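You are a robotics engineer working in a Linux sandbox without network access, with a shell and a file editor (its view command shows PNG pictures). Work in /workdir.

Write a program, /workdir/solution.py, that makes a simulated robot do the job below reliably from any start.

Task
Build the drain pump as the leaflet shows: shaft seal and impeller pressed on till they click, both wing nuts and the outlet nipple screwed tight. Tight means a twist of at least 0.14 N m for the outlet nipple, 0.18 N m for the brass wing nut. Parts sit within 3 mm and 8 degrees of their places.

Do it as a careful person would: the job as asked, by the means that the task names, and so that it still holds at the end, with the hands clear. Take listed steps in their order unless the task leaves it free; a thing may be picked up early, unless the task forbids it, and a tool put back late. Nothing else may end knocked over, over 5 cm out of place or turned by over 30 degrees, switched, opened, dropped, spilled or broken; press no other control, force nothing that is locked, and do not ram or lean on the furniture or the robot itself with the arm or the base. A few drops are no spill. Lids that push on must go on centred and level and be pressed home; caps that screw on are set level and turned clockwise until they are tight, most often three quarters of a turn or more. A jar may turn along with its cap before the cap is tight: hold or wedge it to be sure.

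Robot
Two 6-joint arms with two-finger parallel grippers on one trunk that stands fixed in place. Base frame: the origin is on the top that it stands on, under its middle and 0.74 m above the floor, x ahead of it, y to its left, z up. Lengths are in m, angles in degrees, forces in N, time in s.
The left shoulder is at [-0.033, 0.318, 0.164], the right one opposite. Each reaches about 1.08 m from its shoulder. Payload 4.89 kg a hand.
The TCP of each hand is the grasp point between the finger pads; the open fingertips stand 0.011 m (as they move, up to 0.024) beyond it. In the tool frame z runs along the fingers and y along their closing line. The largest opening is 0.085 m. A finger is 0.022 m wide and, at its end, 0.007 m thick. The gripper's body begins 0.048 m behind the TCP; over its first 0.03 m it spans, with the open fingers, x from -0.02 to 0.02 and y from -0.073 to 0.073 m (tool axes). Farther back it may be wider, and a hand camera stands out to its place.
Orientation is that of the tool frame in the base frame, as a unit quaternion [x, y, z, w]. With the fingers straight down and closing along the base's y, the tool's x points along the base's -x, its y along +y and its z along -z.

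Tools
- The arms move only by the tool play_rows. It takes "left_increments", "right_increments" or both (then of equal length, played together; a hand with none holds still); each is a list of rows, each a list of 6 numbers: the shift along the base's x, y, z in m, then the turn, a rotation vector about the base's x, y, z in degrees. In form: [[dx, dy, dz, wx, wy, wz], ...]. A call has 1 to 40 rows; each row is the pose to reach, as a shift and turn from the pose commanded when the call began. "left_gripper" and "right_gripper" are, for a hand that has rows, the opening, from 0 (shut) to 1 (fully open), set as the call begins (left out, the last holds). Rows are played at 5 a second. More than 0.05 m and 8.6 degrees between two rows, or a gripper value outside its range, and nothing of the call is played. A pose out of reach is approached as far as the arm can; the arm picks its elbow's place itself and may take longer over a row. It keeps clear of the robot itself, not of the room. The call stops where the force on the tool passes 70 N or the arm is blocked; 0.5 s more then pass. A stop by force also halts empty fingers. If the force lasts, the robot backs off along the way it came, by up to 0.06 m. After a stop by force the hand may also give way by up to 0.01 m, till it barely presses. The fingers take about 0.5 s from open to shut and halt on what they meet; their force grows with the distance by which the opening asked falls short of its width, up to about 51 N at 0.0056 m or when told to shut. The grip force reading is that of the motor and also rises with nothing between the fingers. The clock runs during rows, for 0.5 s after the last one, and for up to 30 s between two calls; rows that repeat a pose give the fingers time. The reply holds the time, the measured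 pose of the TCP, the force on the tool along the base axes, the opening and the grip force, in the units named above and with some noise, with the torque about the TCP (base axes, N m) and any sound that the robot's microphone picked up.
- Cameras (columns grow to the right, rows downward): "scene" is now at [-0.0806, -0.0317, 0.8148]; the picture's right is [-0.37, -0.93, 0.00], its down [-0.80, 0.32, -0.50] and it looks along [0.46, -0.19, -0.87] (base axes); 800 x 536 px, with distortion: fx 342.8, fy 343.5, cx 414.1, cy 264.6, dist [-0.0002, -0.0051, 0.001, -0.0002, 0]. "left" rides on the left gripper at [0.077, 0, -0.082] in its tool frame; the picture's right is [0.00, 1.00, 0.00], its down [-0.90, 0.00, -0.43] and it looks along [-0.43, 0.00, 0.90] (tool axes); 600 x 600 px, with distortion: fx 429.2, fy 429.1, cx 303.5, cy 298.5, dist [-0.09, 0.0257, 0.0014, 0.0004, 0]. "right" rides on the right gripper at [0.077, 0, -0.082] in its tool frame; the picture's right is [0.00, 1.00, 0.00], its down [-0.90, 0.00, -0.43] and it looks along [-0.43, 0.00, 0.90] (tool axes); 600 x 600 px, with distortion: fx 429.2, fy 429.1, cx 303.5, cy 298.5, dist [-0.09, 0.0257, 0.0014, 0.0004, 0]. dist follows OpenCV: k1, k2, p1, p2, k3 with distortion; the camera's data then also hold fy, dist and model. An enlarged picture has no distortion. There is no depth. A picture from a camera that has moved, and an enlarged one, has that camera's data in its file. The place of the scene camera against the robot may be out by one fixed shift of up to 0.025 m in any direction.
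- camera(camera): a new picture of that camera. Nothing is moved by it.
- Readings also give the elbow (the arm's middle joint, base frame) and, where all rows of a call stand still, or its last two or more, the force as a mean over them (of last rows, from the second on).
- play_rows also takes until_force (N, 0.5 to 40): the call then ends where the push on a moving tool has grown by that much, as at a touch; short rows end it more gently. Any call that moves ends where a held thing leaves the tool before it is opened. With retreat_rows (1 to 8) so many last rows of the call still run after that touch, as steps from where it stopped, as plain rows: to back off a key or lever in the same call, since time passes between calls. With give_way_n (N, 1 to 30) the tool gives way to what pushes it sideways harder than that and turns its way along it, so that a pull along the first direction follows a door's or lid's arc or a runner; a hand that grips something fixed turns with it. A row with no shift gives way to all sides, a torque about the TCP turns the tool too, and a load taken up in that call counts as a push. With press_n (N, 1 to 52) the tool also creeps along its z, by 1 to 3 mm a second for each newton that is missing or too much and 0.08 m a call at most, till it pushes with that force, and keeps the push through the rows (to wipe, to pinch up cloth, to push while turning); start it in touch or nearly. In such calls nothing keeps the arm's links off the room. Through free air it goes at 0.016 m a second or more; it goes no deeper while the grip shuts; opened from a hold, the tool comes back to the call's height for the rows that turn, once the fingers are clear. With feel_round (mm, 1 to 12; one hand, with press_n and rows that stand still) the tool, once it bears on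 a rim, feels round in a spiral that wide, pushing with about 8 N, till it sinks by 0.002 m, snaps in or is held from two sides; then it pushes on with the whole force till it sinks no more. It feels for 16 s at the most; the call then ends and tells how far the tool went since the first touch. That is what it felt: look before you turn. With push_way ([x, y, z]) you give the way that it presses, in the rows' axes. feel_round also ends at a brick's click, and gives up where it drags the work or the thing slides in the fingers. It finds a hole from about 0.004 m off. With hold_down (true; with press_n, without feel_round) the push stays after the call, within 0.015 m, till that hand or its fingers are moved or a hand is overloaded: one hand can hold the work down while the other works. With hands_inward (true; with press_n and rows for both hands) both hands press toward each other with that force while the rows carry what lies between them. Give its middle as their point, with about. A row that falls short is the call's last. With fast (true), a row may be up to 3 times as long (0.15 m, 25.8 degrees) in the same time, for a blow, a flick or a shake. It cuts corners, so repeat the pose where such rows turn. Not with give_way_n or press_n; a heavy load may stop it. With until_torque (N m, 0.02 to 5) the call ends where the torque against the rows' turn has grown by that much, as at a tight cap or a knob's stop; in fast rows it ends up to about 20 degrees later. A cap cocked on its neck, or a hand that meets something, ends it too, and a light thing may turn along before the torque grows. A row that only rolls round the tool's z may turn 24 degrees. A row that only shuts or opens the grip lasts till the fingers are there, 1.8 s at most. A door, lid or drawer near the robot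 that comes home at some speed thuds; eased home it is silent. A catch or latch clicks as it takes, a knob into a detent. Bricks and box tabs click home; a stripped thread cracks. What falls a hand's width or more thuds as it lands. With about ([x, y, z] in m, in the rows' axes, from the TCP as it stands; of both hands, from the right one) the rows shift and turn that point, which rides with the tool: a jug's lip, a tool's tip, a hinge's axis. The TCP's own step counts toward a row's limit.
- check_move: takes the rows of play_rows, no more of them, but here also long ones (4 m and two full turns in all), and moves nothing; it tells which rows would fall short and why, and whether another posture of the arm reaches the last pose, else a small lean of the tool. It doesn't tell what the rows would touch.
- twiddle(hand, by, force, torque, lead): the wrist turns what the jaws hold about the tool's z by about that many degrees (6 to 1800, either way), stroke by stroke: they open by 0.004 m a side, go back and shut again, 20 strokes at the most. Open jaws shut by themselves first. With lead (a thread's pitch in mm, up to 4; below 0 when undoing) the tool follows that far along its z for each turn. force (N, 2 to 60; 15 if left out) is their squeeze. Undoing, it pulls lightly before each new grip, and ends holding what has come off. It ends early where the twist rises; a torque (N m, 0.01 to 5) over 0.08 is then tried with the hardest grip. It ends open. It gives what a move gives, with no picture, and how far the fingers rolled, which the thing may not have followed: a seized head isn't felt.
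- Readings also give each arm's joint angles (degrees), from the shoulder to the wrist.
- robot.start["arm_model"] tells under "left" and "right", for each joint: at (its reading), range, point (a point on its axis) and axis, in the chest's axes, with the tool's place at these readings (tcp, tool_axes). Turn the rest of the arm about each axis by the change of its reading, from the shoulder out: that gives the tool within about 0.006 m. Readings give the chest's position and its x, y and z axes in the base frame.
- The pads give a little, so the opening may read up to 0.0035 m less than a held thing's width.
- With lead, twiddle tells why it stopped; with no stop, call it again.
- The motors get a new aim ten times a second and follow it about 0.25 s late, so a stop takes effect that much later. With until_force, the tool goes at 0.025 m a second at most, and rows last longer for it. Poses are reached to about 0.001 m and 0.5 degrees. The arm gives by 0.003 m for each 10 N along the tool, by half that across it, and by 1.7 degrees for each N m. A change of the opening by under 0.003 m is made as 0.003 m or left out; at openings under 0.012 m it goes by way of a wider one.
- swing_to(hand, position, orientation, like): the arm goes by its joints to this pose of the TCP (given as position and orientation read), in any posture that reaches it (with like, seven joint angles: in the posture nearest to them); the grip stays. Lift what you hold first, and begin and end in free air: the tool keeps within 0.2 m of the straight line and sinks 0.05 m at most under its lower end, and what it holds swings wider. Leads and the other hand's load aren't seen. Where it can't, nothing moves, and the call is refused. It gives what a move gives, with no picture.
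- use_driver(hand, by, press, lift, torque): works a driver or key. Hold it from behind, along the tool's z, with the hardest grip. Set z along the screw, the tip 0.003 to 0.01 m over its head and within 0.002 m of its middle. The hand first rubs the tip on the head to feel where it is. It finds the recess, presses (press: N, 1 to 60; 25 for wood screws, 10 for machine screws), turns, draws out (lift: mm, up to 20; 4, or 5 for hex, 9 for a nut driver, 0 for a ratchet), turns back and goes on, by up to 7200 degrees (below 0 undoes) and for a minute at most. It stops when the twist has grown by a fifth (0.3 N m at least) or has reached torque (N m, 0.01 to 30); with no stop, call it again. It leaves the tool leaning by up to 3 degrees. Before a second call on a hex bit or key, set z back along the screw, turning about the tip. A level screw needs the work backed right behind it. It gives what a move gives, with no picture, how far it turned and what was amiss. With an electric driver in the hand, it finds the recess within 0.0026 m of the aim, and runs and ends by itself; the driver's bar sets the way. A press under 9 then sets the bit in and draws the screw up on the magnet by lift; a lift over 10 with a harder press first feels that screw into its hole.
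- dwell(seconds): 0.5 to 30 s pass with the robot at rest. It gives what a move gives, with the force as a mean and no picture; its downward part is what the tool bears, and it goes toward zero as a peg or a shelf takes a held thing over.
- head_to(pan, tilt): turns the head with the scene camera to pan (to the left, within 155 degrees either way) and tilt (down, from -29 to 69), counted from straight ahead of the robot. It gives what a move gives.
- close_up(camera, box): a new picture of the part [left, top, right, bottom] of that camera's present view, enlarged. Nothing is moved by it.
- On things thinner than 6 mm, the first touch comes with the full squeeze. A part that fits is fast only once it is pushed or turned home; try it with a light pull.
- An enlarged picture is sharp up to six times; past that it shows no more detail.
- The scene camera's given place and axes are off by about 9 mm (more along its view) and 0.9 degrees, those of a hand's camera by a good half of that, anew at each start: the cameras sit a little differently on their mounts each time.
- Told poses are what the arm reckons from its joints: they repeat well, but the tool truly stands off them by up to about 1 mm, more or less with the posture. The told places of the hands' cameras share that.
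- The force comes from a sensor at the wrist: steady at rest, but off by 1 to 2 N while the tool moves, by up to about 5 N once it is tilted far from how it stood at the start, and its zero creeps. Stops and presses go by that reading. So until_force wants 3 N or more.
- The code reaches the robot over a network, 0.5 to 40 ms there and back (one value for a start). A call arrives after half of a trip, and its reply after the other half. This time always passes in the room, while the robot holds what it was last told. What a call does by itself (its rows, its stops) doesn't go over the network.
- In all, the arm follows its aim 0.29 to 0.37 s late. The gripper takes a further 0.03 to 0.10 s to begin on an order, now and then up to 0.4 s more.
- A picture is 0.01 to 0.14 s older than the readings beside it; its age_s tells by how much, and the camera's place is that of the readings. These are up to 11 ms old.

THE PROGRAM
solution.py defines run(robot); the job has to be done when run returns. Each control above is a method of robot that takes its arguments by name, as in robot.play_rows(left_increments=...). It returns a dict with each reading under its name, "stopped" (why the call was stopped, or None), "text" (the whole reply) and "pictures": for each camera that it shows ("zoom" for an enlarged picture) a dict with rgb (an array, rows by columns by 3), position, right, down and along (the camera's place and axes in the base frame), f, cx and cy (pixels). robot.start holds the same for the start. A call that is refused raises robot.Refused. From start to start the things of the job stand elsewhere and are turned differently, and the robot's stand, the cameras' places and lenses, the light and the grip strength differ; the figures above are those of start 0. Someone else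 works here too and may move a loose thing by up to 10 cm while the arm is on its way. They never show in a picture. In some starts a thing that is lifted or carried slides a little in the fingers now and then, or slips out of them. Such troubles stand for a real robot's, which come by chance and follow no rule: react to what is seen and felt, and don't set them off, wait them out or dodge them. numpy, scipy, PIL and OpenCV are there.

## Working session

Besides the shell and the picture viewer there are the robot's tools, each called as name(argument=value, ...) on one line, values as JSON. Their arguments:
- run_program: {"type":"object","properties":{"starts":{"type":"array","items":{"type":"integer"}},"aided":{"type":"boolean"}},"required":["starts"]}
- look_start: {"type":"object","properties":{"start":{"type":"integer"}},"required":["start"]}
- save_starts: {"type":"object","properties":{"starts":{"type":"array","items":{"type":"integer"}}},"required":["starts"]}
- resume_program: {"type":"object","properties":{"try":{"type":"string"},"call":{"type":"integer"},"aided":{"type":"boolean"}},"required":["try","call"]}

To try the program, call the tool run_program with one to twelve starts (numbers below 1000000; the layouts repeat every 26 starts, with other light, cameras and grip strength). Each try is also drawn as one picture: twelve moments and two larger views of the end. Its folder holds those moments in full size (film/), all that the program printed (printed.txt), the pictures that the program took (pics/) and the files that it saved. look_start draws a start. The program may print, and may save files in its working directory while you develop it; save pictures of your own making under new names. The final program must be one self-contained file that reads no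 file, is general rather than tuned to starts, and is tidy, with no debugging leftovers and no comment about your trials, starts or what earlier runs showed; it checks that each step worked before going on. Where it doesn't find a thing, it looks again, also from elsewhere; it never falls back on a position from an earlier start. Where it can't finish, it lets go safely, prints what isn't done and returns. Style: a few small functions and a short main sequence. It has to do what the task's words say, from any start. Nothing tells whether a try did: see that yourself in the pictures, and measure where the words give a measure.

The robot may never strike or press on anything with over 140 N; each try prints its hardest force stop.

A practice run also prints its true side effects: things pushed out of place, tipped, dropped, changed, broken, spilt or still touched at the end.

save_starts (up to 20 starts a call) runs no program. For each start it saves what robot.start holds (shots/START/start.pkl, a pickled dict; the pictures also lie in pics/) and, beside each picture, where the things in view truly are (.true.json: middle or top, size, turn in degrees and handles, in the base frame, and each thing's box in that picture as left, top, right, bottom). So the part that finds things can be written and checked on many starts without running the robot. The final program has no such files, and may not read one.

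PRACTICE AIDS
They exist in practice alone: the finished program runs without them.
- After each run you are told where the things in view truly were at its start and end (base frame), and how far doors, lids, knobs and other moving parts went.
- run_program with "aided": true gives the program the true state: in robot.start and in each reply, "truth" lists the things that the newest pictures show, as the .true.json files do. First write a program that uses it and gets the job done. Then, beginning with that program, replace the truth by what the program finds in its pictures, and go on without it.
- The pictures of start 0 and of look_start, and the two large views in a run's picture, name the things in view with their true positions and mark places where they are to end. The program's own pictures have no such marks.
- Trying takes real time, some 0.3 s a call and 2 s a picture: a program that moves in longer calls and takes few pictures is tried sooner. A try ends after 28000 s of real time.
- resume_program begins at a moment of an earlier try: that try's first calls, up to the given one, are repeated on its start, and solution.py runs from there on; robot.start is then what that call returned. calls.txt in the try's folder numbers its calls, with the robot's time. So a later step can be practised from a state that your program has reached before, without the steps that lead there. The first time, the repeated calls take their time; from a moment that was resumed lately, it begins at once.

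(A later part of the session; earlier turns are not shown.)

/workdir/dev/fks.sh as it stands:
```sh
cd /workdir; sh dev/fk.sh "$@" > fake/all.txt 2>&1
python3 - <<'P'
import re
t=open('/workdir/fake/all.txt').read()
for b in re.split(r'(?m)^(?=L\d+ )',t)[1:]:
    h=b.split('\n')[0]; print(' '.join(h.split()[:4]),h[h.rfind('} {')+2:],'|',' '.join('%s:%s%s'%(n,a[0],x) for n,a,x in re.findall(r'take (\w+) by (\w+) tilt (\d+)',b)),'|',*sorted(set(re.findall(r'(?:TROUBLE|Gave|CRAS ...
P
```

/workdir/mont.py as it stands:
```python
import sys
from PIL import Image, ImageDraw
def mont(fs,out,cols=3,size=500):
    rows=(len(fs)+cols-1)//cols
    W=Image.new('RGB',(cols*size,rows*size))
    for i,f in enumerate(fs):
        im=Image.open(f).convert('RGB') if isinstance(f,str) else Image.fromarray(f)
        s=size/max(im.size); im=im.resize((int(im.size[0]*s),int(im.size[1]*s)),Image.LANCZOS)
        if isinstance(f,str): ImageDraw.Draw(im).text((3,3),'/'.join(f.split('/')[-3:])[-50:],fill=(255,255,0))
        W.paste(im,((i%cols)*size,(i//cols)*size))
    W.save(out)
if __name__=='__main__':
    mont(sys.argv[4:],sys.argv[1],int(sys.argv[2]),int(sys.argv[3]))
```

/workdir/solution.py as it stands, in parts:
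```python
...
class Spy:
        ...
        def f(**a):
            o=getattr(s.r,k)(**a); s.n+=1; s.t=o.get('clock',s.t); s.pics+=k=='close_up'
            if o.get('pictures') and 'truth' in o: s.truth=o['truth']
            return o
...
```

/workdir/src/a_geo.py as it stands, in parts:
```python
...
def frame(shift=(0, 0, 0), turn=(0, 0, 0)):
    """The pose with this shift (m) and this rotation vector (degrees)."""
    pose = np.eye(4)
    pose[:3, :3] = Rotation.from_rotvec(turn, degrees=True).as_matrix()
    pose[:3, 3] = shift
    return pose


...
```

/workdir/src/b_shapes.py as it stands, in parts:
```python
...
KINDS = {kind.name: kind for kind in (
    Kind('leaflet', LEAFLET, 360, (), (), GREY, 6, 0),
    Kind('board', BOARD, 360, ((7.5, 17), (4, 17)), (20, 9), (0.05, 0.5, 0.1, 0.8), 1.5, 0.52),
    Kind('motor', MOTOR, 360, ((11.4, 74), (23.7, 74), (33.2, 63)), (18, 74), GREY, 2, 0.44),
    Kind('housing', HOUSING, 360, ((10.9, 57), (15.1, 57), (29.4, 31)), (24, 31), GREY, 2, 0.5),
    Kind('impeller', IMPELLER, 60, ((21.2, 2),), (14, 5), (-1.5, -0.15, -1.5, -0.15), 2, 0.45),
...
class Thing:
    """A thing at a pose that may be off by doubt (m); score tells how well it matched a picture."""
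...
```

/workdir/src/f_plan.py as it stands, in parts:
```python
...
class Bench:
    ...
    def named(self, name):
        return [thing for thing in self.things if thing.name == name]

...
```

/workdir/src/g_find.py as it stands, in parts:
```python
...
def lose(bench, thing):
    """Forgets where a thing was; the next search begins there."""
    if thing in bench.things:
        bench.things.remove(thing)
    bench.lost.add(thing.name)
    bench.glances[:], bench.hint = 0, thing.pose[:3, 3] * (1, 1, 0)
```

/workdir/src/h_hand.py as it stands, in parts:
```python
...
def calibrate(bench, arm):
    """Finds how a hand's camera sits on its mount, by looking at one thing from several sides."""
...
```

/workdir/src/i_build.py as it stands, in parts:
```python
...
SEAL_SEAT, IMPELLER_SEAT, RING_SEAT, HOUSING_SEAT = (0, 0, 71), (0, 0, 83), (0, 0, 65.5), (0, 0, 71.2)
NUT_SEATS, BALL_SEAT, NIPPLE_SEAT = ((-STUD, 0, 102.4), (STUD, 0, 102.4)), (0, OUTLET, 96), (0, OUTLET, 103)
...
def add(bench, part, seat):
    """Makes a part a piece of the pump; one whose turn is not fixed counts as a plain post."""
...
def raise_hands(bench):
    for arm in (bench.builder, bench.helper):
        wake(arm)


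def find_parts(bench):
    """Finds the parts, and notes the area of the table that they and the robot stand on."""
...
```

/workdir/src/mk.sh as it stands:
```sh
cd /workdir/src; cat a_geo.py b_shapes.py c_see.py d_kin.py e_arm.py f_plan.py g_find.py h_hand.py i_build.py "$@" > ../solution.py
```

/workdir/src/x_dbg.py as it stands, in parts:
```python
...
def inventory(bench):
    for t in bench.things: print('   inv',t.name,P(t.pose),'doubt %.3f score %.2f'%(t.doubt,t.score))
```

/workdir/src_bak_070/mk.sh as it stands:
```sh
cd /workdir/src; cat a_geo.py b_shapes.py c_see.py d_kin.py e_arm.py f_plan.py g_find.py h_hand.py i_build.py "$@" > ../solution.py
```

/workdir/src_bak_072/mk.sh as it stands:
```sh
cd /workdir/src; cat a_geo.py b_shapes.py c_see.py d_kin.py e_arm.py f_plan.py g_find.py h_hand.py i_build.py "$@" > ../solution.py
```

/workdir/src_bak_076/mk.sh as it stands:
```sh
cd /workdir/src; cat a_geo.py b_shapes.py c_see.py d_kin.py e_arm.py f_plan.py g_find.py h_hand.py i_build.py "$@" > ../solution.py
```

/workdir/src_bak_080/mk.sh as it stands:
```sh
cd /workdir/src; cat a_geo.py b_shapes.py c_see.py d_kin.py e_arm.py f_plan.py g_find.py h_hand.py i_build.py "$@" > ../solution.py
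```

```bash
cd /workdir && awk '$1>=570 && $1<=586' runs/080_start127/calls.txt | tr '\n' ';'; cat > src/z.py <<'E'

def _pre(bench):
    bench.pump=Thing(KINDS['motor'],frame())
    for n,s in (('seal',SEAL_SEAT),('impeller',IMPELLER_SEAT),('ring',RING_SEAT),('housing',HOUSING_SEAT),('nut',NUT_SEATS[0]),('nut',NUT_SEATS[1])): add(bench,Thing(KINDS[n],frame()),s); bench.loose[n]=0
    KINDS['motor']=bench.pump.kind; bench.pump=None; bench.loose['ball']=0
    raise_hands(bench); find_parts(bench); inventory(bench); bench.pump=bench.named('motor')[0]; calibrate(bench,bench.builder)
    bench.loose['ball']=1; lose(bench,Thing(KINDS['ball'],frame((.235,-.133,0))))
STEPS=(('pre',_pre),)+STEPS[14:15]
E
sh src/mk.sh x_dbg.py y.py z.py
```

```text
570 956.4 s play_rows;571 957.5 s play_rows;572 959.0 s play_rows;573 960.5 s play_rows;574 961.8 s play_rows;575 966.1 s play_rows;576 966.1 s close_up;577 973.0 s play_rows;578 973.0 s close_up;579 978.4 s play_rows;580 978.4 s close_up;581 985.4 s play_rows;582 988.5 s play_rows;583 988.6 s close_up;584 995.8 s play_rows;585 995.9 s close_up;586 1005.2 s play_rows;
```

resume_program(try="080_start127", call=577)

```text
start 127: the program ran to its end; ended at 1105 s after 80 calls; force stops 0; side effects: none; picture: runs/082_start127/film.png
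truly, at the start (base frame, m): drain pump motor middle [0.354, -0.29, 0.056], turned 106.0 degrees; sealing ring middle [0.171, -0.136, 0.022], turned -35.0 degrees; pump housing middle [0.452, -0.499, 0.029], turned -48.0 degrees; check ball middle [0.235, -0.133, 0.017], turned 40.0 degrees; shaft seal middle [0.268, -0.37, 0.006], turned -142.0 degrees; brass wing nut middle [0.525, -0.704, 0.009], turned 150.0 degrees; brass wing nut middle [0.597, -0.641, 0.009], turned 30.0 degrees; outlet nipple middle [0.452, -0.644, 0.02], turned -49.0 degrees; leaflet middle [0.503, -0.102, 0.133], turned -42.0 degrees; small parts board middle [0.195, -0.154, 0.01], turned -35.0 degrees
truly, at the end (base frame, m): drain pump motor middle [0.353, -0.291, 0.056], turned 107.0 degrees; pump housing middle [0.373, -0.285, 0.1], turned 107.0 degrees; check ball middle [0.406, -0.275, 0.103], turned 65.0 degrees; impeller middle [0.353, -0.291, 0.091], turned 157.0 degrees; brass wing nut middle [0.338, -0.241, 0.112], turned -35.0 degrees; brass wing nut middle [0.368, -0.341, 0.112], turned 139.0 degrees; outlet nipple middle [0.452, -0.644, 0.02], turned -49.0 degrees; leaflet middle [0.504, -0.101, 0.133], turned -43.0 degrees; small parts board middle [0.195, -0.154, 0.01], turned -35.0 degrees
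END t=1105 pics=31 cpu=35
```

```bash
cd /workdir && cut -c1-180 runs/082_start127/log.txt | grep -v "inv \|free_hand\|withdraw" | tail -50
```

```text
STEP 0 pre call 0 t=0 cpu=1
  r:wake    #1 t=975 (666.0 -440.6 390.3 | -75.2 lean 14.6) w=84.7 g=0 F=[ 0.   0.  -0.6] T=[0.   0.01 0.  ]  
  l:wake    #2 t=977 (361.5 285.3 389.8 | -179.9 lean 0.2) w=85.1 g=0 F=[-0.6  0.5 -0.1] T=[-0.06 -0.08  0.02]  
   seen motor (368.2 -298.6 0.0 | 106.5 lean 0.0) doubt 0.050 score 0.79
   seen motor (368.3 -298.8 0.0 | 106.5 lean 0.0) doubt 0.050 score 0.81
   seen motor (349.8 -289.3 0.0 | 107.2 lean 0.0) doubt 0.012 score 0.72
   seen motor (349.9 -294.9 0.0 | 107.6 lean 0.0) doubt 0.012 score 0.54
   seen motor (351.1 -296.8 0.0 | 105.7 lean 0.0) doubt 0.012 score 0.57
   seen motor (356.4 -301.7 0.0 | 106.4 lean 0.0) doubt 0.012 score 0.62
   align motor 4 views (352.1 -290.8 0.0 | 106.8 lean 0.0) share 0.88 o001_cal mount [-4.310e+00 -1.190e+00 -1.425e+01  8.000e-02 -3.000e-01 -1.000e-02]
  r:attempt #27 t=1032 (347.2 -298.2 174.8 | -104.7 lean 0.5) w=84.7 g=0 F=[ 0.1 -0.4 -0.4] T=[0.04 0.02 0.  ]  
STEP 1 put the ball in call 27 t=1032 cpu=25
   seen motor (352.8 -291.3 0.0 | 106.8 lean 0.0) doubt 0.012 score 0.83
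   track board True (227.3 -177.6 0.0 | -34.6 lean 0.0) share 1.00 o002_board
   track ball True (291.1 -51.1 0.0 | -0.0 lean 0.0) share 1.00 o003_ball
   track ball True (291.1 -51.0 0.0 | 0.4 lean 0.0) share 0.79 o004_ball
  r:reach_rou #37 t=1054 (286.4 -55.8 30.5 | -134.4 lean 24.3) w=30.4 g=0 F=[0.8 0.  1.2] T=[-0.01  0.17  0.07]  
  r:reach_rou #38 t=1055 (287.6 -54.8 27.5 | -134.3 lean 24.1) w=30.4 g=0 F=[-0.8 -0.6  2.4] T=[-0.02  0.06  0.04]  
  r:take    #40 t=1058 (280.4 -61.9 50.1 | -134.3 lean 24.1) w=16.0 g=41 F=[ 0.7  1.1 -0.6] T=[-0.07  0.08  0.  ]  
   holds ball True (283.6 -58.3 23.4 | 1.0 lean 0.0) share 1.00 o005_held hold (-3.2 -3.5 26.7 | -135.3 lean 24.1)
   holds ball True (199.9 30.3 26.8 | 0.7 lean 0.0) share 1.00 o006_held hold (-3.1 -3.3 27.1 | -135.2 lean 23.8)
  r:set_down #45 t=1063 (197.5 25.7 39.1 | -134.4 lean 23.8) w=16.0 g=40 F=[0.6 0.7 1.2] T=[-0.1   0.13  0.03]  
  r:lower   #46 t=1066 (197.7 26.0 27.4 | -134.4 lean 23.8) w=16.0 g=41 F=[0.8 0.8 1.4] T=[-0.06  0.13  0.04] stopped in row 8 (right hand): the force on the tool changed by as muc
  r:release #48 t=1069 (183.0 11.1 73.1 | -134.4 lean 23.8) w=30.0 g=0 F=[ 0.5  0.7 -0.9] T=[-0.01  0.04  0.  ]  
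   track ball True (201.6 30.5 0.0 | 0.7 lean 0.0) share 1.00 o007_ball
   track ball True (201.6 30.5 0.0 | 0.2 lean 0.0) share 0.87 o008_ball
  r:reach_rou #55 t=1078 (201.7 30.4 27.1 | 150.0 lean 0.3) w=30.0 g=0 F=[ 0.5 -0.1 -0.1] T=[0.01 0.08 0.01]  
  r:reach_rou #56 t=1079 (201.7 30.7 24.3 | 150.0 lean 0.3) w=30.0 g=0 F=[ 0.2 -0.2 -0.4] T=[0.02 0.03 0.01]  
  r:take    #58 t=1082 (201.6 30.3 49.6 | 150.0 lean 0.3) w=15.6 g=41 F=[ 0.9 -0.3 -1.1] T=[ 0.04  0.13 -0.02]  
   holds ball True (201.5 30.5 25.6 | 0.0 lean 0.0) share 0.92 o009_held hold (0.1 -0.2 24.0 | 150.0 lean 0.3)
   holds ball True (405.6 -274.2 145.2 | 26.8 lean 0.0) share 0.91 o010_held hold (-0.2 -0.2 22.2 | 150.0 lean 0.2)
   track motor True (351.5 -290.8 0.0 | 106.8 lean 0.0) share 0.92 o011_pump
   holds ball True (405.7 -275.1 121.5 | 26.8 lean 0.0) share 1.00 o012_held hold (0.1 -0.1 22.2 | 150.0 lean 0.3)
   track motor True (351.3 -290.9 0.0 | 106.8 lean 0.0) share 0.87 o013_pump
  r:lower   #71 t=1094 (405.4 -274.3 138.2 | 176.8 lean 0.2) w=15.6 g=41 F=[0.4 0.  1.4] T=[0.02 0.05 0.  ] stopped in row 3 (right hand): the force on the tool changed by as much 
  r:release #73 t=1098 (405.6 -274.2 187.7 | 176.8 lean 0.2) w=30.4 g=0 F=[ 0.4 -0.3 -0.3] T=[ 0.04  0.08 -0.02]  
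The pump is built.
```

```bash
cd /workdir && sh src/mk.sh && awk 'length>120{print FILENAME": "FNR}' solution.py; python -m pyflakes solution.py 2>&1 | head; time sh dev/fks.sh > /tmp/fks_after3.txt 2>&1; cut -c1-150 /tmp/fks_after3.txt | head -40
```

```text
python3.13: No module named pyflakes
L0 t=572 h=[0.03/0.11/0.18] cpu=14 {} | seal:r12 impeller:r35 | 
L1 t=557 h=[0.04/0.05/0.08] cpu=13 {} | impeller:r24 nipple:r12 | 
L2 t=634 h=[0.02/0.03/0.13] cpu=26 {} | seal:r24 impeller:r24 nut:r12 ball:r35 nipple:r35 | 
L3 t=625 h=[0.02/0.04/0.09] cpu=21 {} | motor:r0 seal:r12 impeller:r12 nut:r45 | MOTOR rows 26 high 0 max 0.03 
L4 t=669 h=[0.02/0.07/0.16] cpu=19 {} | impeller:r12 ring:r12 housing:r12 nut:r24 nipple:l12 | 
L5 t=625 h=[0.04/0.05/0.16] cpu=23 {} | motor:r0 seal:r12 impeller:r24 ring:r12 nut:r12 | MOTOR rows 35 high 0 max 0.04 
L6 t=522 h=[0.03/0.09/0.17] cpu=11 {} | impeller:r12 | 
L7 t=506 h=[0.04/0.07/0.12] cpu=9 {} |  | 
L8 t=693 h=[0.04/0.17/0.39] cpu=30 {} | motor:l0 seal:r35 | MOTOR rows 36 high 13 max 0.08 
L9 t=526 h=[0.03/0.08/0.14] cpu=11 {} | ball:r12 | 
L10 t=674 h=[0.03/0.08/0.17] cpu=20 {} | ring:r24 housing:r24 nut:r35 nut:r45 ball:r12 nipple:r12 | 
L11 t=744 h=[0.03/0.05/0.13] cpu=38 {} | motor:l0 motor:r0 seal:r35 impeller:r12 ring:l0 nut:r35 ball:r35 nipple:r12 | MOTOR rows 53 high 0 max 0.04 
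L12 t=592 h=[0.04/0.05/0.11] cpu=19 {} | motor:l0 ball:r24 | MOTOR rows 28 high 0 max 0.04 
L13 t=617 h=[0.03/0.06/0.14] cpu=17 {} | nut:l0 ball:l12 nipple:r35 | 
L14 t=569 h=[0.03/0.04/0.1] cpu=13 {} | impeller:r12 ball:r24 | 
L15 t=587 h=[0.04/0.04/0.08] cpu=15 {} | seal:r35 nut:r12 nipple:r24 | 
L16 t=601 h=[0.03/0.06/0.17] cpu=16 {} | seal:r12 impeller:r35 nut:r12 | TROUBLE lay_on_shaft('impeller',): there is no room for the fingers round the
L17 t=595 h=[0.04/0.04/0.12] cpu=20 {} | motor:l0 impeller:r24 nut:r12 | MOTOR rows 26 high 0 max 0.04 
L18 t=546 h=[0.03/0.09/0.16] cpu=21 {} | motor:r12 impeller:r12 | MOTOR rows 24 high 0 max 0.03 
L19 t=637 h=[0.03/0.05/0.13] cpu=23 {} | motor:l0 impeller:r24 nut:r12 ball:r24 | MOTOR rows 39 high 0 max 0.03 
L20 t=561 h=[0.03/0.06/0.17] cpu=12 {} | impeller:r12 nut:r24 | 
L21 t=620 h=[0.03/0.09/0.16] cpu=22 {} | motor:l0 seal:r12 impeller:r24 | MOTOR rows 26 high 0 max 0.03 
L22 t=573 h=[0.04/0.07/0.15] cpu=13 {} | seal:r12 impeller:r24 | 
L23 t=554 h=[0.03/0.04/0.1] cpu=14 {} | seal:r12 impeller:r35 | 
L24 t=538 h=[0.03/0.05/0.11] cpu=12 {} | seal:r24 nut:r12 | 
L25 t=646 h=[0.04/0.08/0.17] cpu=23 {'left-arm': (0.013, 'stand_motor', 51)} | motor:l12 seal:r12 impeller:r35 ball:r12 | MOTOR rows 31 high 6 max 0.1
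real	4m15.205s
user	7m49.736s
sys	0m17.189s
```

```bash
cd /workdir && cp -r src src_bak_083 && sh src/mk.sh && grep -c "Spy\|pickle" solution.py; wc -l solution.py
```

```text
0
2221 solution.py
```

run_program(starts=[153,150,152,154,156,157,162,163,165,168,170,171])

```text
start 153: the program ran to its end; ended at 1064 s after 658 calls; force stops 0; side effects: none; picture: runs/083_start153/film.png
truly, at the start (base frame, m): drain pump motor middle [0.353, -0.291, 0.056], turned 106.0 degrees; sealing ring middle [0.171, -0.136, 0.022], turned -35.0 degrees; pump housing middle [0.452, -0.499, 0.029], turned -48.0 degrees; check ball middle [0.235, -0.133, 0.017], turned 40.0 degrees; shaft seal middle [0.268, -0.37, 0.006], turned -142.0 degrees; impeller middle [0.188, -0.333, 0.007], turned 39.0 degrees; brass wing nut middle [0.525, -0.704, 0.009], turned 150.0 degrees; brass wing nut middle [0.597, -0.642, 0.009], turned 30.0 degrees; outlet nipple middle [0.452, -0.644, 0.02], turned -49.0 degrees; leaflet middle [0.503, -0.102, 0.133], turned -42.0 degrees; small parts board middle [0.195, -0.154, 0.01], turned -35.0 degrees
truly, at the end (base frame, m): drain pump motor middle [0.355, -0.288, 0.056], turned 106.0 degrees; sealing ring middle [0.355, -0.288, 0.068], turned 15.0 degrees; pump housing middle [0.375, -0.282, 0.1], turned 107.0 degrees; check ball middle [0.409, -0.272, 0.103], turned -25.0 degrees; impeller middle [0.355, -0.288, 0.091], turned 96.0 degrees; brass wing nut middle [0.34, -0.238, 0.112], turned 146.0 degrees; brass wing nut middle [0.369, -0.338, 0.112], turned -42.0 degrees; outlet nipple middle [0.408, -0.272, 0.123], turned 151.0 degrees; leaflet middle [0.507, -0.1, 0.133], turned -43.0 degrees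; small parts board middle [0.195, -0.154, 0.01], turned -35.0 degrees
Setback: the fingers met something at the ball.
The pump is built.

start 150: the program ran to its end; ended at 1018 s after 641 calls; force stops 0; side effects: none; picture: runs/083_start150/film.png
truly, at the start (base frame, m): drain pump motor middle [0.322, -0.326, 0.056], turned 59.0 degrees; sealing ring middle [0.16, -0.08, 0.022], turned -42.0 degrees; pump housing middle [0.509, -0.395, 0.029], turned 68.0 degrees; check ball middle [0.148, 0.012, 0.008], turned 35.0 degrees; shaft seal middle [0.241, -0.189, 0.006], turned -92.0 degrees; impeller middle [0.178, -0.211, 0.007], turned 135.0 degrees; brass wing nut middle [0.693, -0.561, 0.009], turned 30.0 degrees; outlet nipple middle [0.356, -0.642, 0.02], turned 35.0 degrees; leaflet middle [0.499, -0.108, 0.133], turned -45.0 degrees; small parts board middle [0.183, -0.1, 0.01], turned -42.0 degrees
truly, at the end (base frame, m): drain pump motor middle [0.324, -0.326, 0.056], turned 59.0 degrees; sealing ring middle [0.323, -0.326, 0.068], turned -28.0 degrees; pump housing middle [0.342, -0.337, 0.1], turned 59.0 degrees; check ball middle [0.371, -0.354, 0.103], turned -100.0 degrees; impeller middle [0.324, -0.326, 0.091], turned -13.0 degrees; brass wing nut middle [0.297, -0.371, 0.112], turned -47.0 degrees; brass wing nut middle [0.351, -0.282, 0.112], turned -41.0 degrees; outlet nipple middle [0.371, -0.355, 0.123], turned -17.0 degrees; leaflet middle [0.499, -0.108, 0.133], turned -45.0 degrees; small parts board middle [0.183, -0.1, 0.01], turned -42.0 degrees
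Setback: the seal slipped from the fingers.
The pump is built.

start 152: the program ran to its end; ended at 1082 s after 698 calls; force stops 1, the hardest at 70 N; side effects: none; picture: runs/083_start152/film.png
truly, at the start (base frame, m): drain pump motor middle [0.319, -0.353, 0.056], turned -163.0 degrees; sealing ring middle [0.163, -0.086, 0.022], turned -60.0 degrees; pump housing middle [0.62, -0.543, 0.029], turned 1.0 degrees; check ball middle [0.289, -0.204, 0.008], turned -163.0 degrees; shaft seal middle [0.049, -0.163, 0.006], turned -27.0 degrees; impeller middle [0.127, -0.226, 0.007], turned -80.0 degrees; brass wing nut middle [0.474, -0.733, 0.009], turned 33.0 degrees; brass wing nut middle [0.661, -0.669, 0.009], turned -141.0 degrees; outlet nipple middle [0.47, -0.487, 0.02], turned 79.0 degrees; leaflet middle [0.508, -0.168, 0.133], turned -43.0 degrees; small parts board middle [0.178, -0.112, 0.01], turned -60.0 degrees
truly, at the end (base frame, m): drain pump motor middle [0.318, -0.357, 0.056], turned -167.0 degrees; pump housing middle [0.314, -0.336, 0.1], turned -167.0 degrees; check ball middle [0.306, -0.303, 0.103], turned -140.0 degrees; impeller middle [0.318, -0.357, 0.091], turned 84.0 degrees; brass wing nut middle [0.369, -0.345, 0.112], turned 70.0 degrees; brass wing nut middle [0.268, -0.369, 0.112], turned 25.0 degrees; outlet nipple middle [0.306, -0.303, 0.123], turned -150.0 degrees; leaflet middle [0.508, -0.168, 0.133], turned -43.0 degrees; small parts board middle [0.178, -0.111, 0.01], turned -60.0 degrees
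Setback: the impeller was not under the hand.
Setback: the impeller was not where it had been seen.
Setback: the housing slipped from the fingers.
The pump is built.

start 154: the program ran to its end; ended at 951 s after 608 calls; force stops 0; side effects: none; picture: runs/083_start154/film.png
truly, at the start (base frame, m): drain pump motor middle [0.341, -0.311, 0.056], turned 165.0 degrees; sealing ring middle [0.121, -0.065, 0.022], turned -35.0 degrees; pump housing middle [0.629, -0.528, 0.029], turned -86.0 degrees; check ball middle [0.303, -0.152, 0.008], turned -139.0 degrees; shaft seal middle [0.136, -0.296, 0.006], turned -23.0 degrees; impeller middle [0.038, -0.126, 0.007], turned 142.0 degrees; brass wing nut middle [0.227, -0.245, 0.009], turned 18.0 degrees; brass wing nut middle [0.394, -0.688, 0.009], turned -85.0 degrees; outlet nipple middle [0.445, -0.475, 0.02], turned 129.0 degrees; leaflet middle [0.5, -0.115, 0.133], turned -42.0 degrees; small parts board middle [0.146, -0.083, 0.01], turned -35.0 degrees
truly, at the end (base frame, m): drain pump motor middle [0.345, -0.31, 0.056], turned 160.0 degrees; pump housing middle [0.352, -0.289, 0.1], turned 160.0 degrees; check ball middle [0.364, -0.258, 0.103], turned 160.0 degrees; impeller middle [0.345, -0.31, 0.091], turned -30.0 degrees; brass wing nut middle [0.296, -0.292, 0.112], turned 133.0 degrees; brass wing nut middle [0.394, -0.327, 0.112], turned 142.0 degrees; outlet nipple middle [0.364, -0.257, 0.123], turned -138.0 degrees; leaflet middle [0.5, -0.115, 0.133], turned -42.0 degrees; small parts board middle [0.146, -0.083, 0.01], turned -35.0 degrees
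Setback: the housing was not under the hand.
Setback: the housing was not where it had been seen.
The pump is built.

start 156: the program ran to its end; ended at 970 s after 628 calls; force stops 0; side effects: none; picture: runs/083_start156/film.png
truly, at the start (base frame, m): drain pump motor middle [0.347, -0.405, 0.056], turned 48.0 degrees; sealing ring middle [0.135, -0.104, 0.022], turned -50.0 degrees; pump housing middle [0.654, -0.367, 0.029], turned 154.0 degrees; check ball middle [0.304, -0.151, 0.008], turned -94.0 degrees; shaft seal middle [0.081, -0.051, 0.006], turned 116.0 degrees; impeller middle [0.126, -0.32, 0.007], turned -23.0 degrees; brass wing nut middle [0.522, -0.42, 0.009], turned 57.0 degrees; brass wing nut middle [0.478, -0.576, 0.009], turned 113.0 degrees; outlet nipple middle [0.273, -0.268, 0.02], turned -44.0 degrees; leaflet middle [0.411, -0.038, 0.133], turned -43.0 degrees; small parts board middle [0.154, -0.127, 0.01], turned -50.0 degrees
truly, at the end (base frame, m): drain pump motor middle [0.353, -0.408, 0.056], turned 46.0 degrees; sealing ring middle [0.354, -0.408, 0.068], turned 128.0 degrees; pump housing middle [0.368, -0.423, 0.1], turned 46.0 degrees; check ball middle [0.394, -0.447, 0.103], turned 133.0 degrees; impeller middle [0.353, -0.408, 0.091], turned 26.0 degrees; brass wing nut middle [0.317, -0.446, 0.112], turned 112.0 degrees; brass wing nut middle [0.389, -0.371, 0.112], turned -52.0 degrees; outlet nipple middle [0.393, -0.447, 0.123], turned 171.0 degrees
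Setback: the impeller was not under the hand.
Setback: the impeller was not where it had been seen.
The pump is built.

start 157: the program ran to its end; ended at 911 s after 589 calls; force stops 0; side effects: none; picture: runs/083_start157/film.png
truly, at the start (base frame, m): drain pump motor middle [0.337, -0.413, 0.056], turned 113.0 degrees; sealing ring middle [0.08, -0.119, 0.022], turned -26.0 degrees; pump housing middle [0.659, -0.447, 0.029], turned 126.0 degrees; check ball middle [0.164, 0.02, 0.008], turned -65.0 degrees; shaft seal middle [0.333, -0.198, 0.006], turned 156.0 degrees; impeller middle [0.163, -0.252, 0.007], turned 117.0 degrees; brass wing nut middle [0.406, -0.61, 0.009], turned -123.0 degrees; brass wing nut middle [0.471, -0.57, 0.009], turned -33.0 degrees; outlet nipple middle [0.256, -0.313, 0.02], turned -124.0 degrees; leaflet middle [0.477, -0.111, 0.133], turned -44.0 degrees
truly, at the end (base frame, m): drain pump motor middle [0.338, -0.412, 0.056], turned 113.0 degrees; pump housing middle [0.357, -0.403, 0.1], turned 113.0 degrees; shaft seal middle [0.338, -0.412, 0.077], turned 34.0 degrees; impeller middle [0.338, -0.412, 0.091], turned -18.0 degrees; brass wing nut middle [0.358, -0.46, 0.112], turned 117.0 degrees; brass wing nut middle [0.318, -0.364, 0.112], turned 113.0 degrees; outlet nipple middle [0.389, -0.389, 0.123], turned -15.0 degrees; leaflet middle [0.477, -0.111, 0.133], turned -44.0 degrees
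The pump is built.

start 162: the program ran to its end; ended at 938 s after 607 calls; force stops 0; side effects: none; picture: runs/083_start162/film.png
truly, at the start (base frame, m): drain pump motor middle [0.298, -0.252, 0.056], turned 129.0 degrees; sealing ring middle [0.151, -0.085, 0.022], turned -45.0 degrees; pump housing middle [0.711, -0.508, 0.029], turned -88.0 degrees; check ball middle [0.247, -0.077, 0.008], turned -33.0 degrees; shaft seal middle [0.202, 0.013, 0.006], turned -78.0 degrees; impeller middle [0.001, -0.205, 0.007], turned -4.0 degrees; brass wing nut middle [0.487, -0.549, 0.009], turned 145.0 degrees; brass wing nut middle [0.527, -0.389, 0.009], turned -164.0 degrees; outlet nipple middle [0.339, -0.408, 0.02], turned -74.0 degrees; leaflet middle [0.456, -0.09, 0.133], turned -42.0 degrees; small parts board middle [0.172, -0.106, 0.01], turned -45.0 degrees
truly, at the end (base frame, m): drain pump motor middle [0.299, -0.251, 0.056], turned 128.0 degrees; sealing ring middle [0.299, -0.251, 0.068], turned -147.0 degrees; pump housing middle [0.316, -0.238, 0.1], turned 128.0 degrees; check ball middle [0.343, -0.217, 0.103], turned -12.0 degrees; impeller middle [0.299, -0.251, 0.091], turned -142.0 degrees; brass wing nut middle [0.267, -0.21, 0.112], turned -21.0 degrees; brass wing nut middle [0.33, -0.292, 0.112], turned -34.0 degrees; outlet nipple middle [0.343, -0.217, 0.123], turned 90.0 degrees; leaflet middle [0.456, -0.09, 0.133], turned -42.0 degrees; small parts board middle [0.172, -0.106, 0.01], turned -45.0 degrees
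The pump is built.

start 163: the program ran to its end; ended at 913 s after 591 calls; force stops 0; side effects: none; picture: runs/083_start163/film.png
truly, at the start (base frame, m): drain pump motor middle [0.347, -0.416, 0.056], turned 39.0 degrees; sealing ring middle [0.101, -0.072, 0.022], turned -54.0 degrees; pump housing middle [0.517, -0.526, 0.029], turned -18.0 degrees; check ball middle [0.221, -0.182, 0.008], turned 40.0 degrees; shaft seal middle [0.182, 0.022, 0.006], turned -175.0 degrees; impeller middle [0.324, -0.279, 0.007], turned 58.0 degrees; brass wing nut middle [0.473, -0.371, 0.009], turned 158.0 degrees; brass wing nut middle [0.405, -0.65, 0.009], turned 130.0 degrees; outlet nipple middle [0.373, -0.572, 0.02], turned -144.0 degrees; leaflet middle [0.478, -0.132, 0.133], turned -41.0 degrees
truly, at the end (base frame, m): drain pump motor middle [0.348, -0.418, 0.056], turned 40.0 degrees; sealing ring middle [0.348, -0.419, 0.068], turned 147.0 degrees; pump housing middle [0.362, -0.435, 0.1], turned 41.0 degrees; check ball middle [0.385, -0.461, 0.103], turned 67.0 degrees; impeller middle [0.348, -0.418, 0.091], turned 50.0 degrees; brass wing nut middle [0.308, -0.452, 0.112], turned 115.0 degrees; brass wing nut middle [0.388, -0.385, 0.112], turned -62.0 degrees; outlet nipple middle [0.384, -0.461, 0.123], turned -126.0 degrees; leaflet middle [0.478, -0.132, 0.133], turned -41.0 degrees
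Setback: the seal was not under the hand.
Setback: the seal was not where it had been seen.
The pump is built.

start 165: the program ran to its end; ended at 922 s after 591 calls; force stops 0; side effects: none; picture: runs/083_start165/film.png
truly, at the start (base frame, m): drain pump motor middle [0.327, -0.36, 0.056], turned 132.0 degrees; sealing ring middle [0.132, -0.04, 0.022], turned -19.0 degrees; pump housing middle [0.71, -0.49, 0.029], turned 93.0 degrees; check ball middle [0.049, -0.068, 0.008], turned -82.0 degrees; shaft seal middle [0.287, -0.169, 0.006], turned 108.0 degrees; impeller middle [0.258, -0.231, 0.007], turned 89.0 degrees; brass wing nut middle [0.483, -0.417, 0.009], turned -117.0 degrees; brass wing nut middle [0.544, -0.496, 0.009], turned 58.0 degrees; outlet nipple middle [0.456, -0.352, 0.02], turned -52.0 degrees; leaflet middle [0.516, -0.179, 0.133], turned -47.0 degrees; small parts board middle [0.16, -0.05, 0.01], turned -19.0 degrees
truly, at the end (base frame, m): drain pump motor middle [0.327, -0.358, 0.056], turned 131.0 degrees; sealing ring middle [0.327, -0.358, 0.068], turned 41.0 degrees; pump housing middle [0.343, -0.344, 0.1], turned 131.0 degrees; check ball middle [0.369, -0.321, 0.103], turned 23.0 degrees; impeller middle [0.327, -0.358, 0.091], turned 61.0 degrees; brass wing nut middle [0.361, -0.398, 0.112], turned -44.0 degrees; brass wing nut middle [0.293, -0.319, 0.112], turned -52.0 degrees; outlet nipple middle [0.369, -0.322, 0.123], turned -80.0 degrees; leaflet middle [0.516, -0.179, 0.133], turned -47.0 degrees
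Setback: the housing was not under the hand.
Setback: the housing was not where it had been seen.
The pump is built.

start 168: the program ran to its end; ended at 953 s after 600 calls; force stops 0; side effects: none; picture: runs/083_start168/film.png
truly, at the start (base frame, m): drain pump motor middle [0.245, -0.417, 0.056], turned 75.0 degrees; sealing ring middle [0.159, -0.19, 0.022], turned -63.0 degrees; pump housing middle [0.437, -0.546, 0.029], turned -112.0 degrees; check ball middle [0.105, 0.004, 0.008], turned 14.0 degrees; shaft seal middle [0.269, -0.147, 0.006], turned -173.0 degrees; impeller middle [0.461, -0.347, 0.007], turned 175.0 degrees; brass wing nut middle [0.719, -0.579, 0.009], turned 34.0 degrees; brass wing nut middle [0.567, -0.487, 0.009], turned -138.0 degrees; outlet nipple middle [0.547, -0.414, 0.02], turned 12.0 degrees; leaflet middle [0.5, -0.123, 0.133], turned -48.0 degrees; small parts board middle [0.173, -0.216, 0.01], turned -63.0 degrees
truly, at the end (base frame, m): drain pump motor middle [0.351, -0.386, 0.056], turned 121.0 degrees; pump housing middle [0.369, -0.375, 0.1], turned 121.0 degrees; check ball middle [0.399, -0.356, 0.103], turned -124.0 degrees; shaft seal middle [0.351, -0.386, 0.077], turned -121.0 degrees; impeller middle [0.351, -0.386, 0.091], turned 100.0 degrees; brass wing nut middle [0.324, -0.341, 0.112], turned -51.0 degrees; brass wing nut middle [0.377, -0.431, 0.112], turned -67.0 degrees; outlet nipple middle [0.398, -0.357, 0.123], turned 139.0 degrees; leaflet middle [0.5, -0.123, 0.133], turned -48.0 degrees; small parts board middle [0.173, -0.216, 0.01], turned -63.0 degrees
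The pump is built.

start 170: the program ran to its end; ended at 950 s after 618 calls; force stops 0; side effects: none; picture: runs/083_start170/film.png
truly, at the start (base frame, m): drain pump motor middle [0.379, -0.487, 0.056], turned -21.0 degrees; sealing ring middle [0.087, -0.075, 0.022], turned -63.0 degrees; pump housing middle [0.706, -0.511, 0.029], turned 172.0 degrees; check ball middle [0.131, -0.274, 0.008], turned -134.0 degrees; shaft seal middle [0.23, -0.141, 0.006], turned 83.0 degrees; impeller middle [0.278, -0.351, 0.007], turned 1.0 degrees; brass wing nut middle [0.336, -0.316, 0.009], turned 177.0 degrees; brass wing nut middle [0.433, -0.71, 0.009], turned 122.0 degrees; outlet nipple middle [0.543, -0.532, 0.02], turned 144.0 degrees; leaflet middle [0.491, -0.152, 0.133], turned -44.0 degrees
truly, at the end (base frame, m): drain pump motor middle [0.377, -0.488, 0.056], turned -23.0 degrees; sealing ring middle [0.378, -0.488, 0.068], turned 68.0 degrees; pump housing middle [0.369, -0.508, 0.1], turned -22.0 degrees; check ball middle [0.355, -0.54, 0.103], turned -55.0 degrees; impeller middle [0.377, -0.488, 0.091], turned -13.0 degrees; brass wing nut middle [0.329, -0.468, 0.112], turned -68.0 degrees; brass wing nut middle [0.425, -0.508, 0.112], turned -78.0 degrees; outlet nipple middle [0.356, -0.54, 0.123], turned 22.0 degrees
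The pump is built.

start 171: the program ran to its end; ended at 1041 s after 677 calls; force stops 0; side effects: none; picture: runs/083_start171/film.png
truly, at the start (base frame, m): drain pump motor middle [0.295, -0.278, 0.056], turned -157.0 degrees; sealing ring middle [0.124, -0.061, 0.022], turned -46.0 degrees; pump housing middle [0.562, -0.549, 0.029], turned -21.0 degrees; check ball middle [0.082, -0.127, 0.008], turned 126.0 degrees; shaft seal middle [0.133, -0.313, 0.006], turned -120.0 degrees; impeller middle [0.276, 0.086, 0.007], turned -99.0 degrees; brass wing nut middle [0.44, -0.483, 0.009], turned 111.0 degrees; brass wing nut middle [0.522, -0.716, 0.009], turned -147.0 degrees; leaflet middle [0.465, -0.145, 0.133], turned -43.0 degrees; small parts board middle [0.145, -0.083, 0.01], turned -46.0 degrees
truly, at the end (base frame, m): drain pump motor middle [0.295, -0.278, 0.056], turned -157.0 degrees; pump housing middle [0.287, -0.258, 0.1], turned -157.0 degrees; impeller middle [0.295, -0.278, 0.091], turned 163.0 degrees; brass wing nut middle [0.343, -0.257, 0.112], turned -10.0 degrees; brass wing nut middle [0.247, -0.298, 0.112], turned 153.0 degrees; outlet nipple middle [0.274, -0.226, 0.123], turned 135.0 degrees; leaflet middle [0.465, -0.145, 0.133], turned -43.0 degrees; small parts board middle [0.145, -0.083, 0.01], turned -46.0 degrees
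Setback: the seal was not where it had been seen.
Setback: the seal does not go down to its seat.
Setback: the nut was not under the hand.
Setback: the nut was not where it had been seen.
The pump is built.
```

View /workdir/runs/083_start171/film.png

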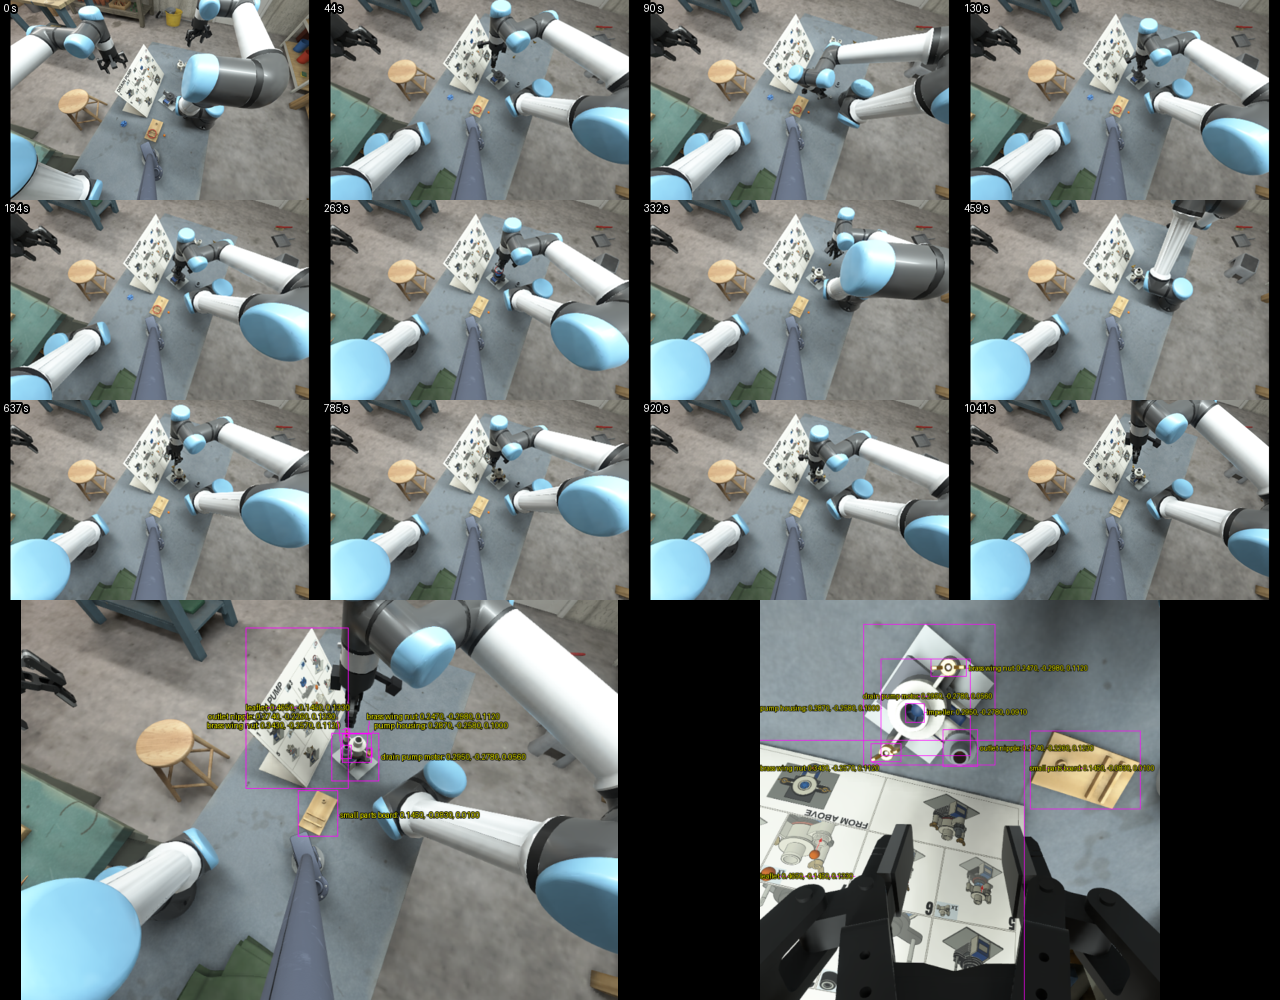

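```bash
cd /workdir; cat > /tmp/c.py <<'E'
import sys,glob; sys.path.insert(0,'/workdir')
import mont,numpy as np
from PIL import Image,ImageDraw
ims=[]
for d in sorted(glob.glob('/workdir/runs/083_*')):
    F=sorted(glob.glob(d+'/pics/*_zoom.png'),key=lambda f:int(f.split('/')[-1].split('_')[0]))
    im=Image.open(F[-2]).convert('RGB'); ImageDraw.Draw(im).text((3,3),d[-3:],fill=(255,255,0),font_size=30); ims.append(np.array(im))
mont.mont(ims,'/tmp/m.png',4,380)
E
python /tmp/c.py; cmp solution.py runs/083_start171/solution.py && echo same; grep -n "open(\|print(\|import " solution.py
```

```text
same
7:import contextlib
8:import copy
9:import itertools
10:import re
11:from typing import NamedTuple
13:import cv2
14:import numpy as np
15:from scipy.linalg import block_diag
16:from scipy.ndimage import gaussian_filter1d
17:from scipy.optimize import least_squares
18:from scipy.sparse.csgraph import dijkstra
19:from scipy.spatial import ConvexHull
20:from scipy.spatial.distance import cdist
21:from scipy.spatial.transform import Rotation
2187:            print(f'Setback: {trouble}.')
2218:        print('The pump is built.')
2220:        print(f'Gave up: {trouble}. Not done: {"; ".join(step[0] for step in steps)}.')
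```

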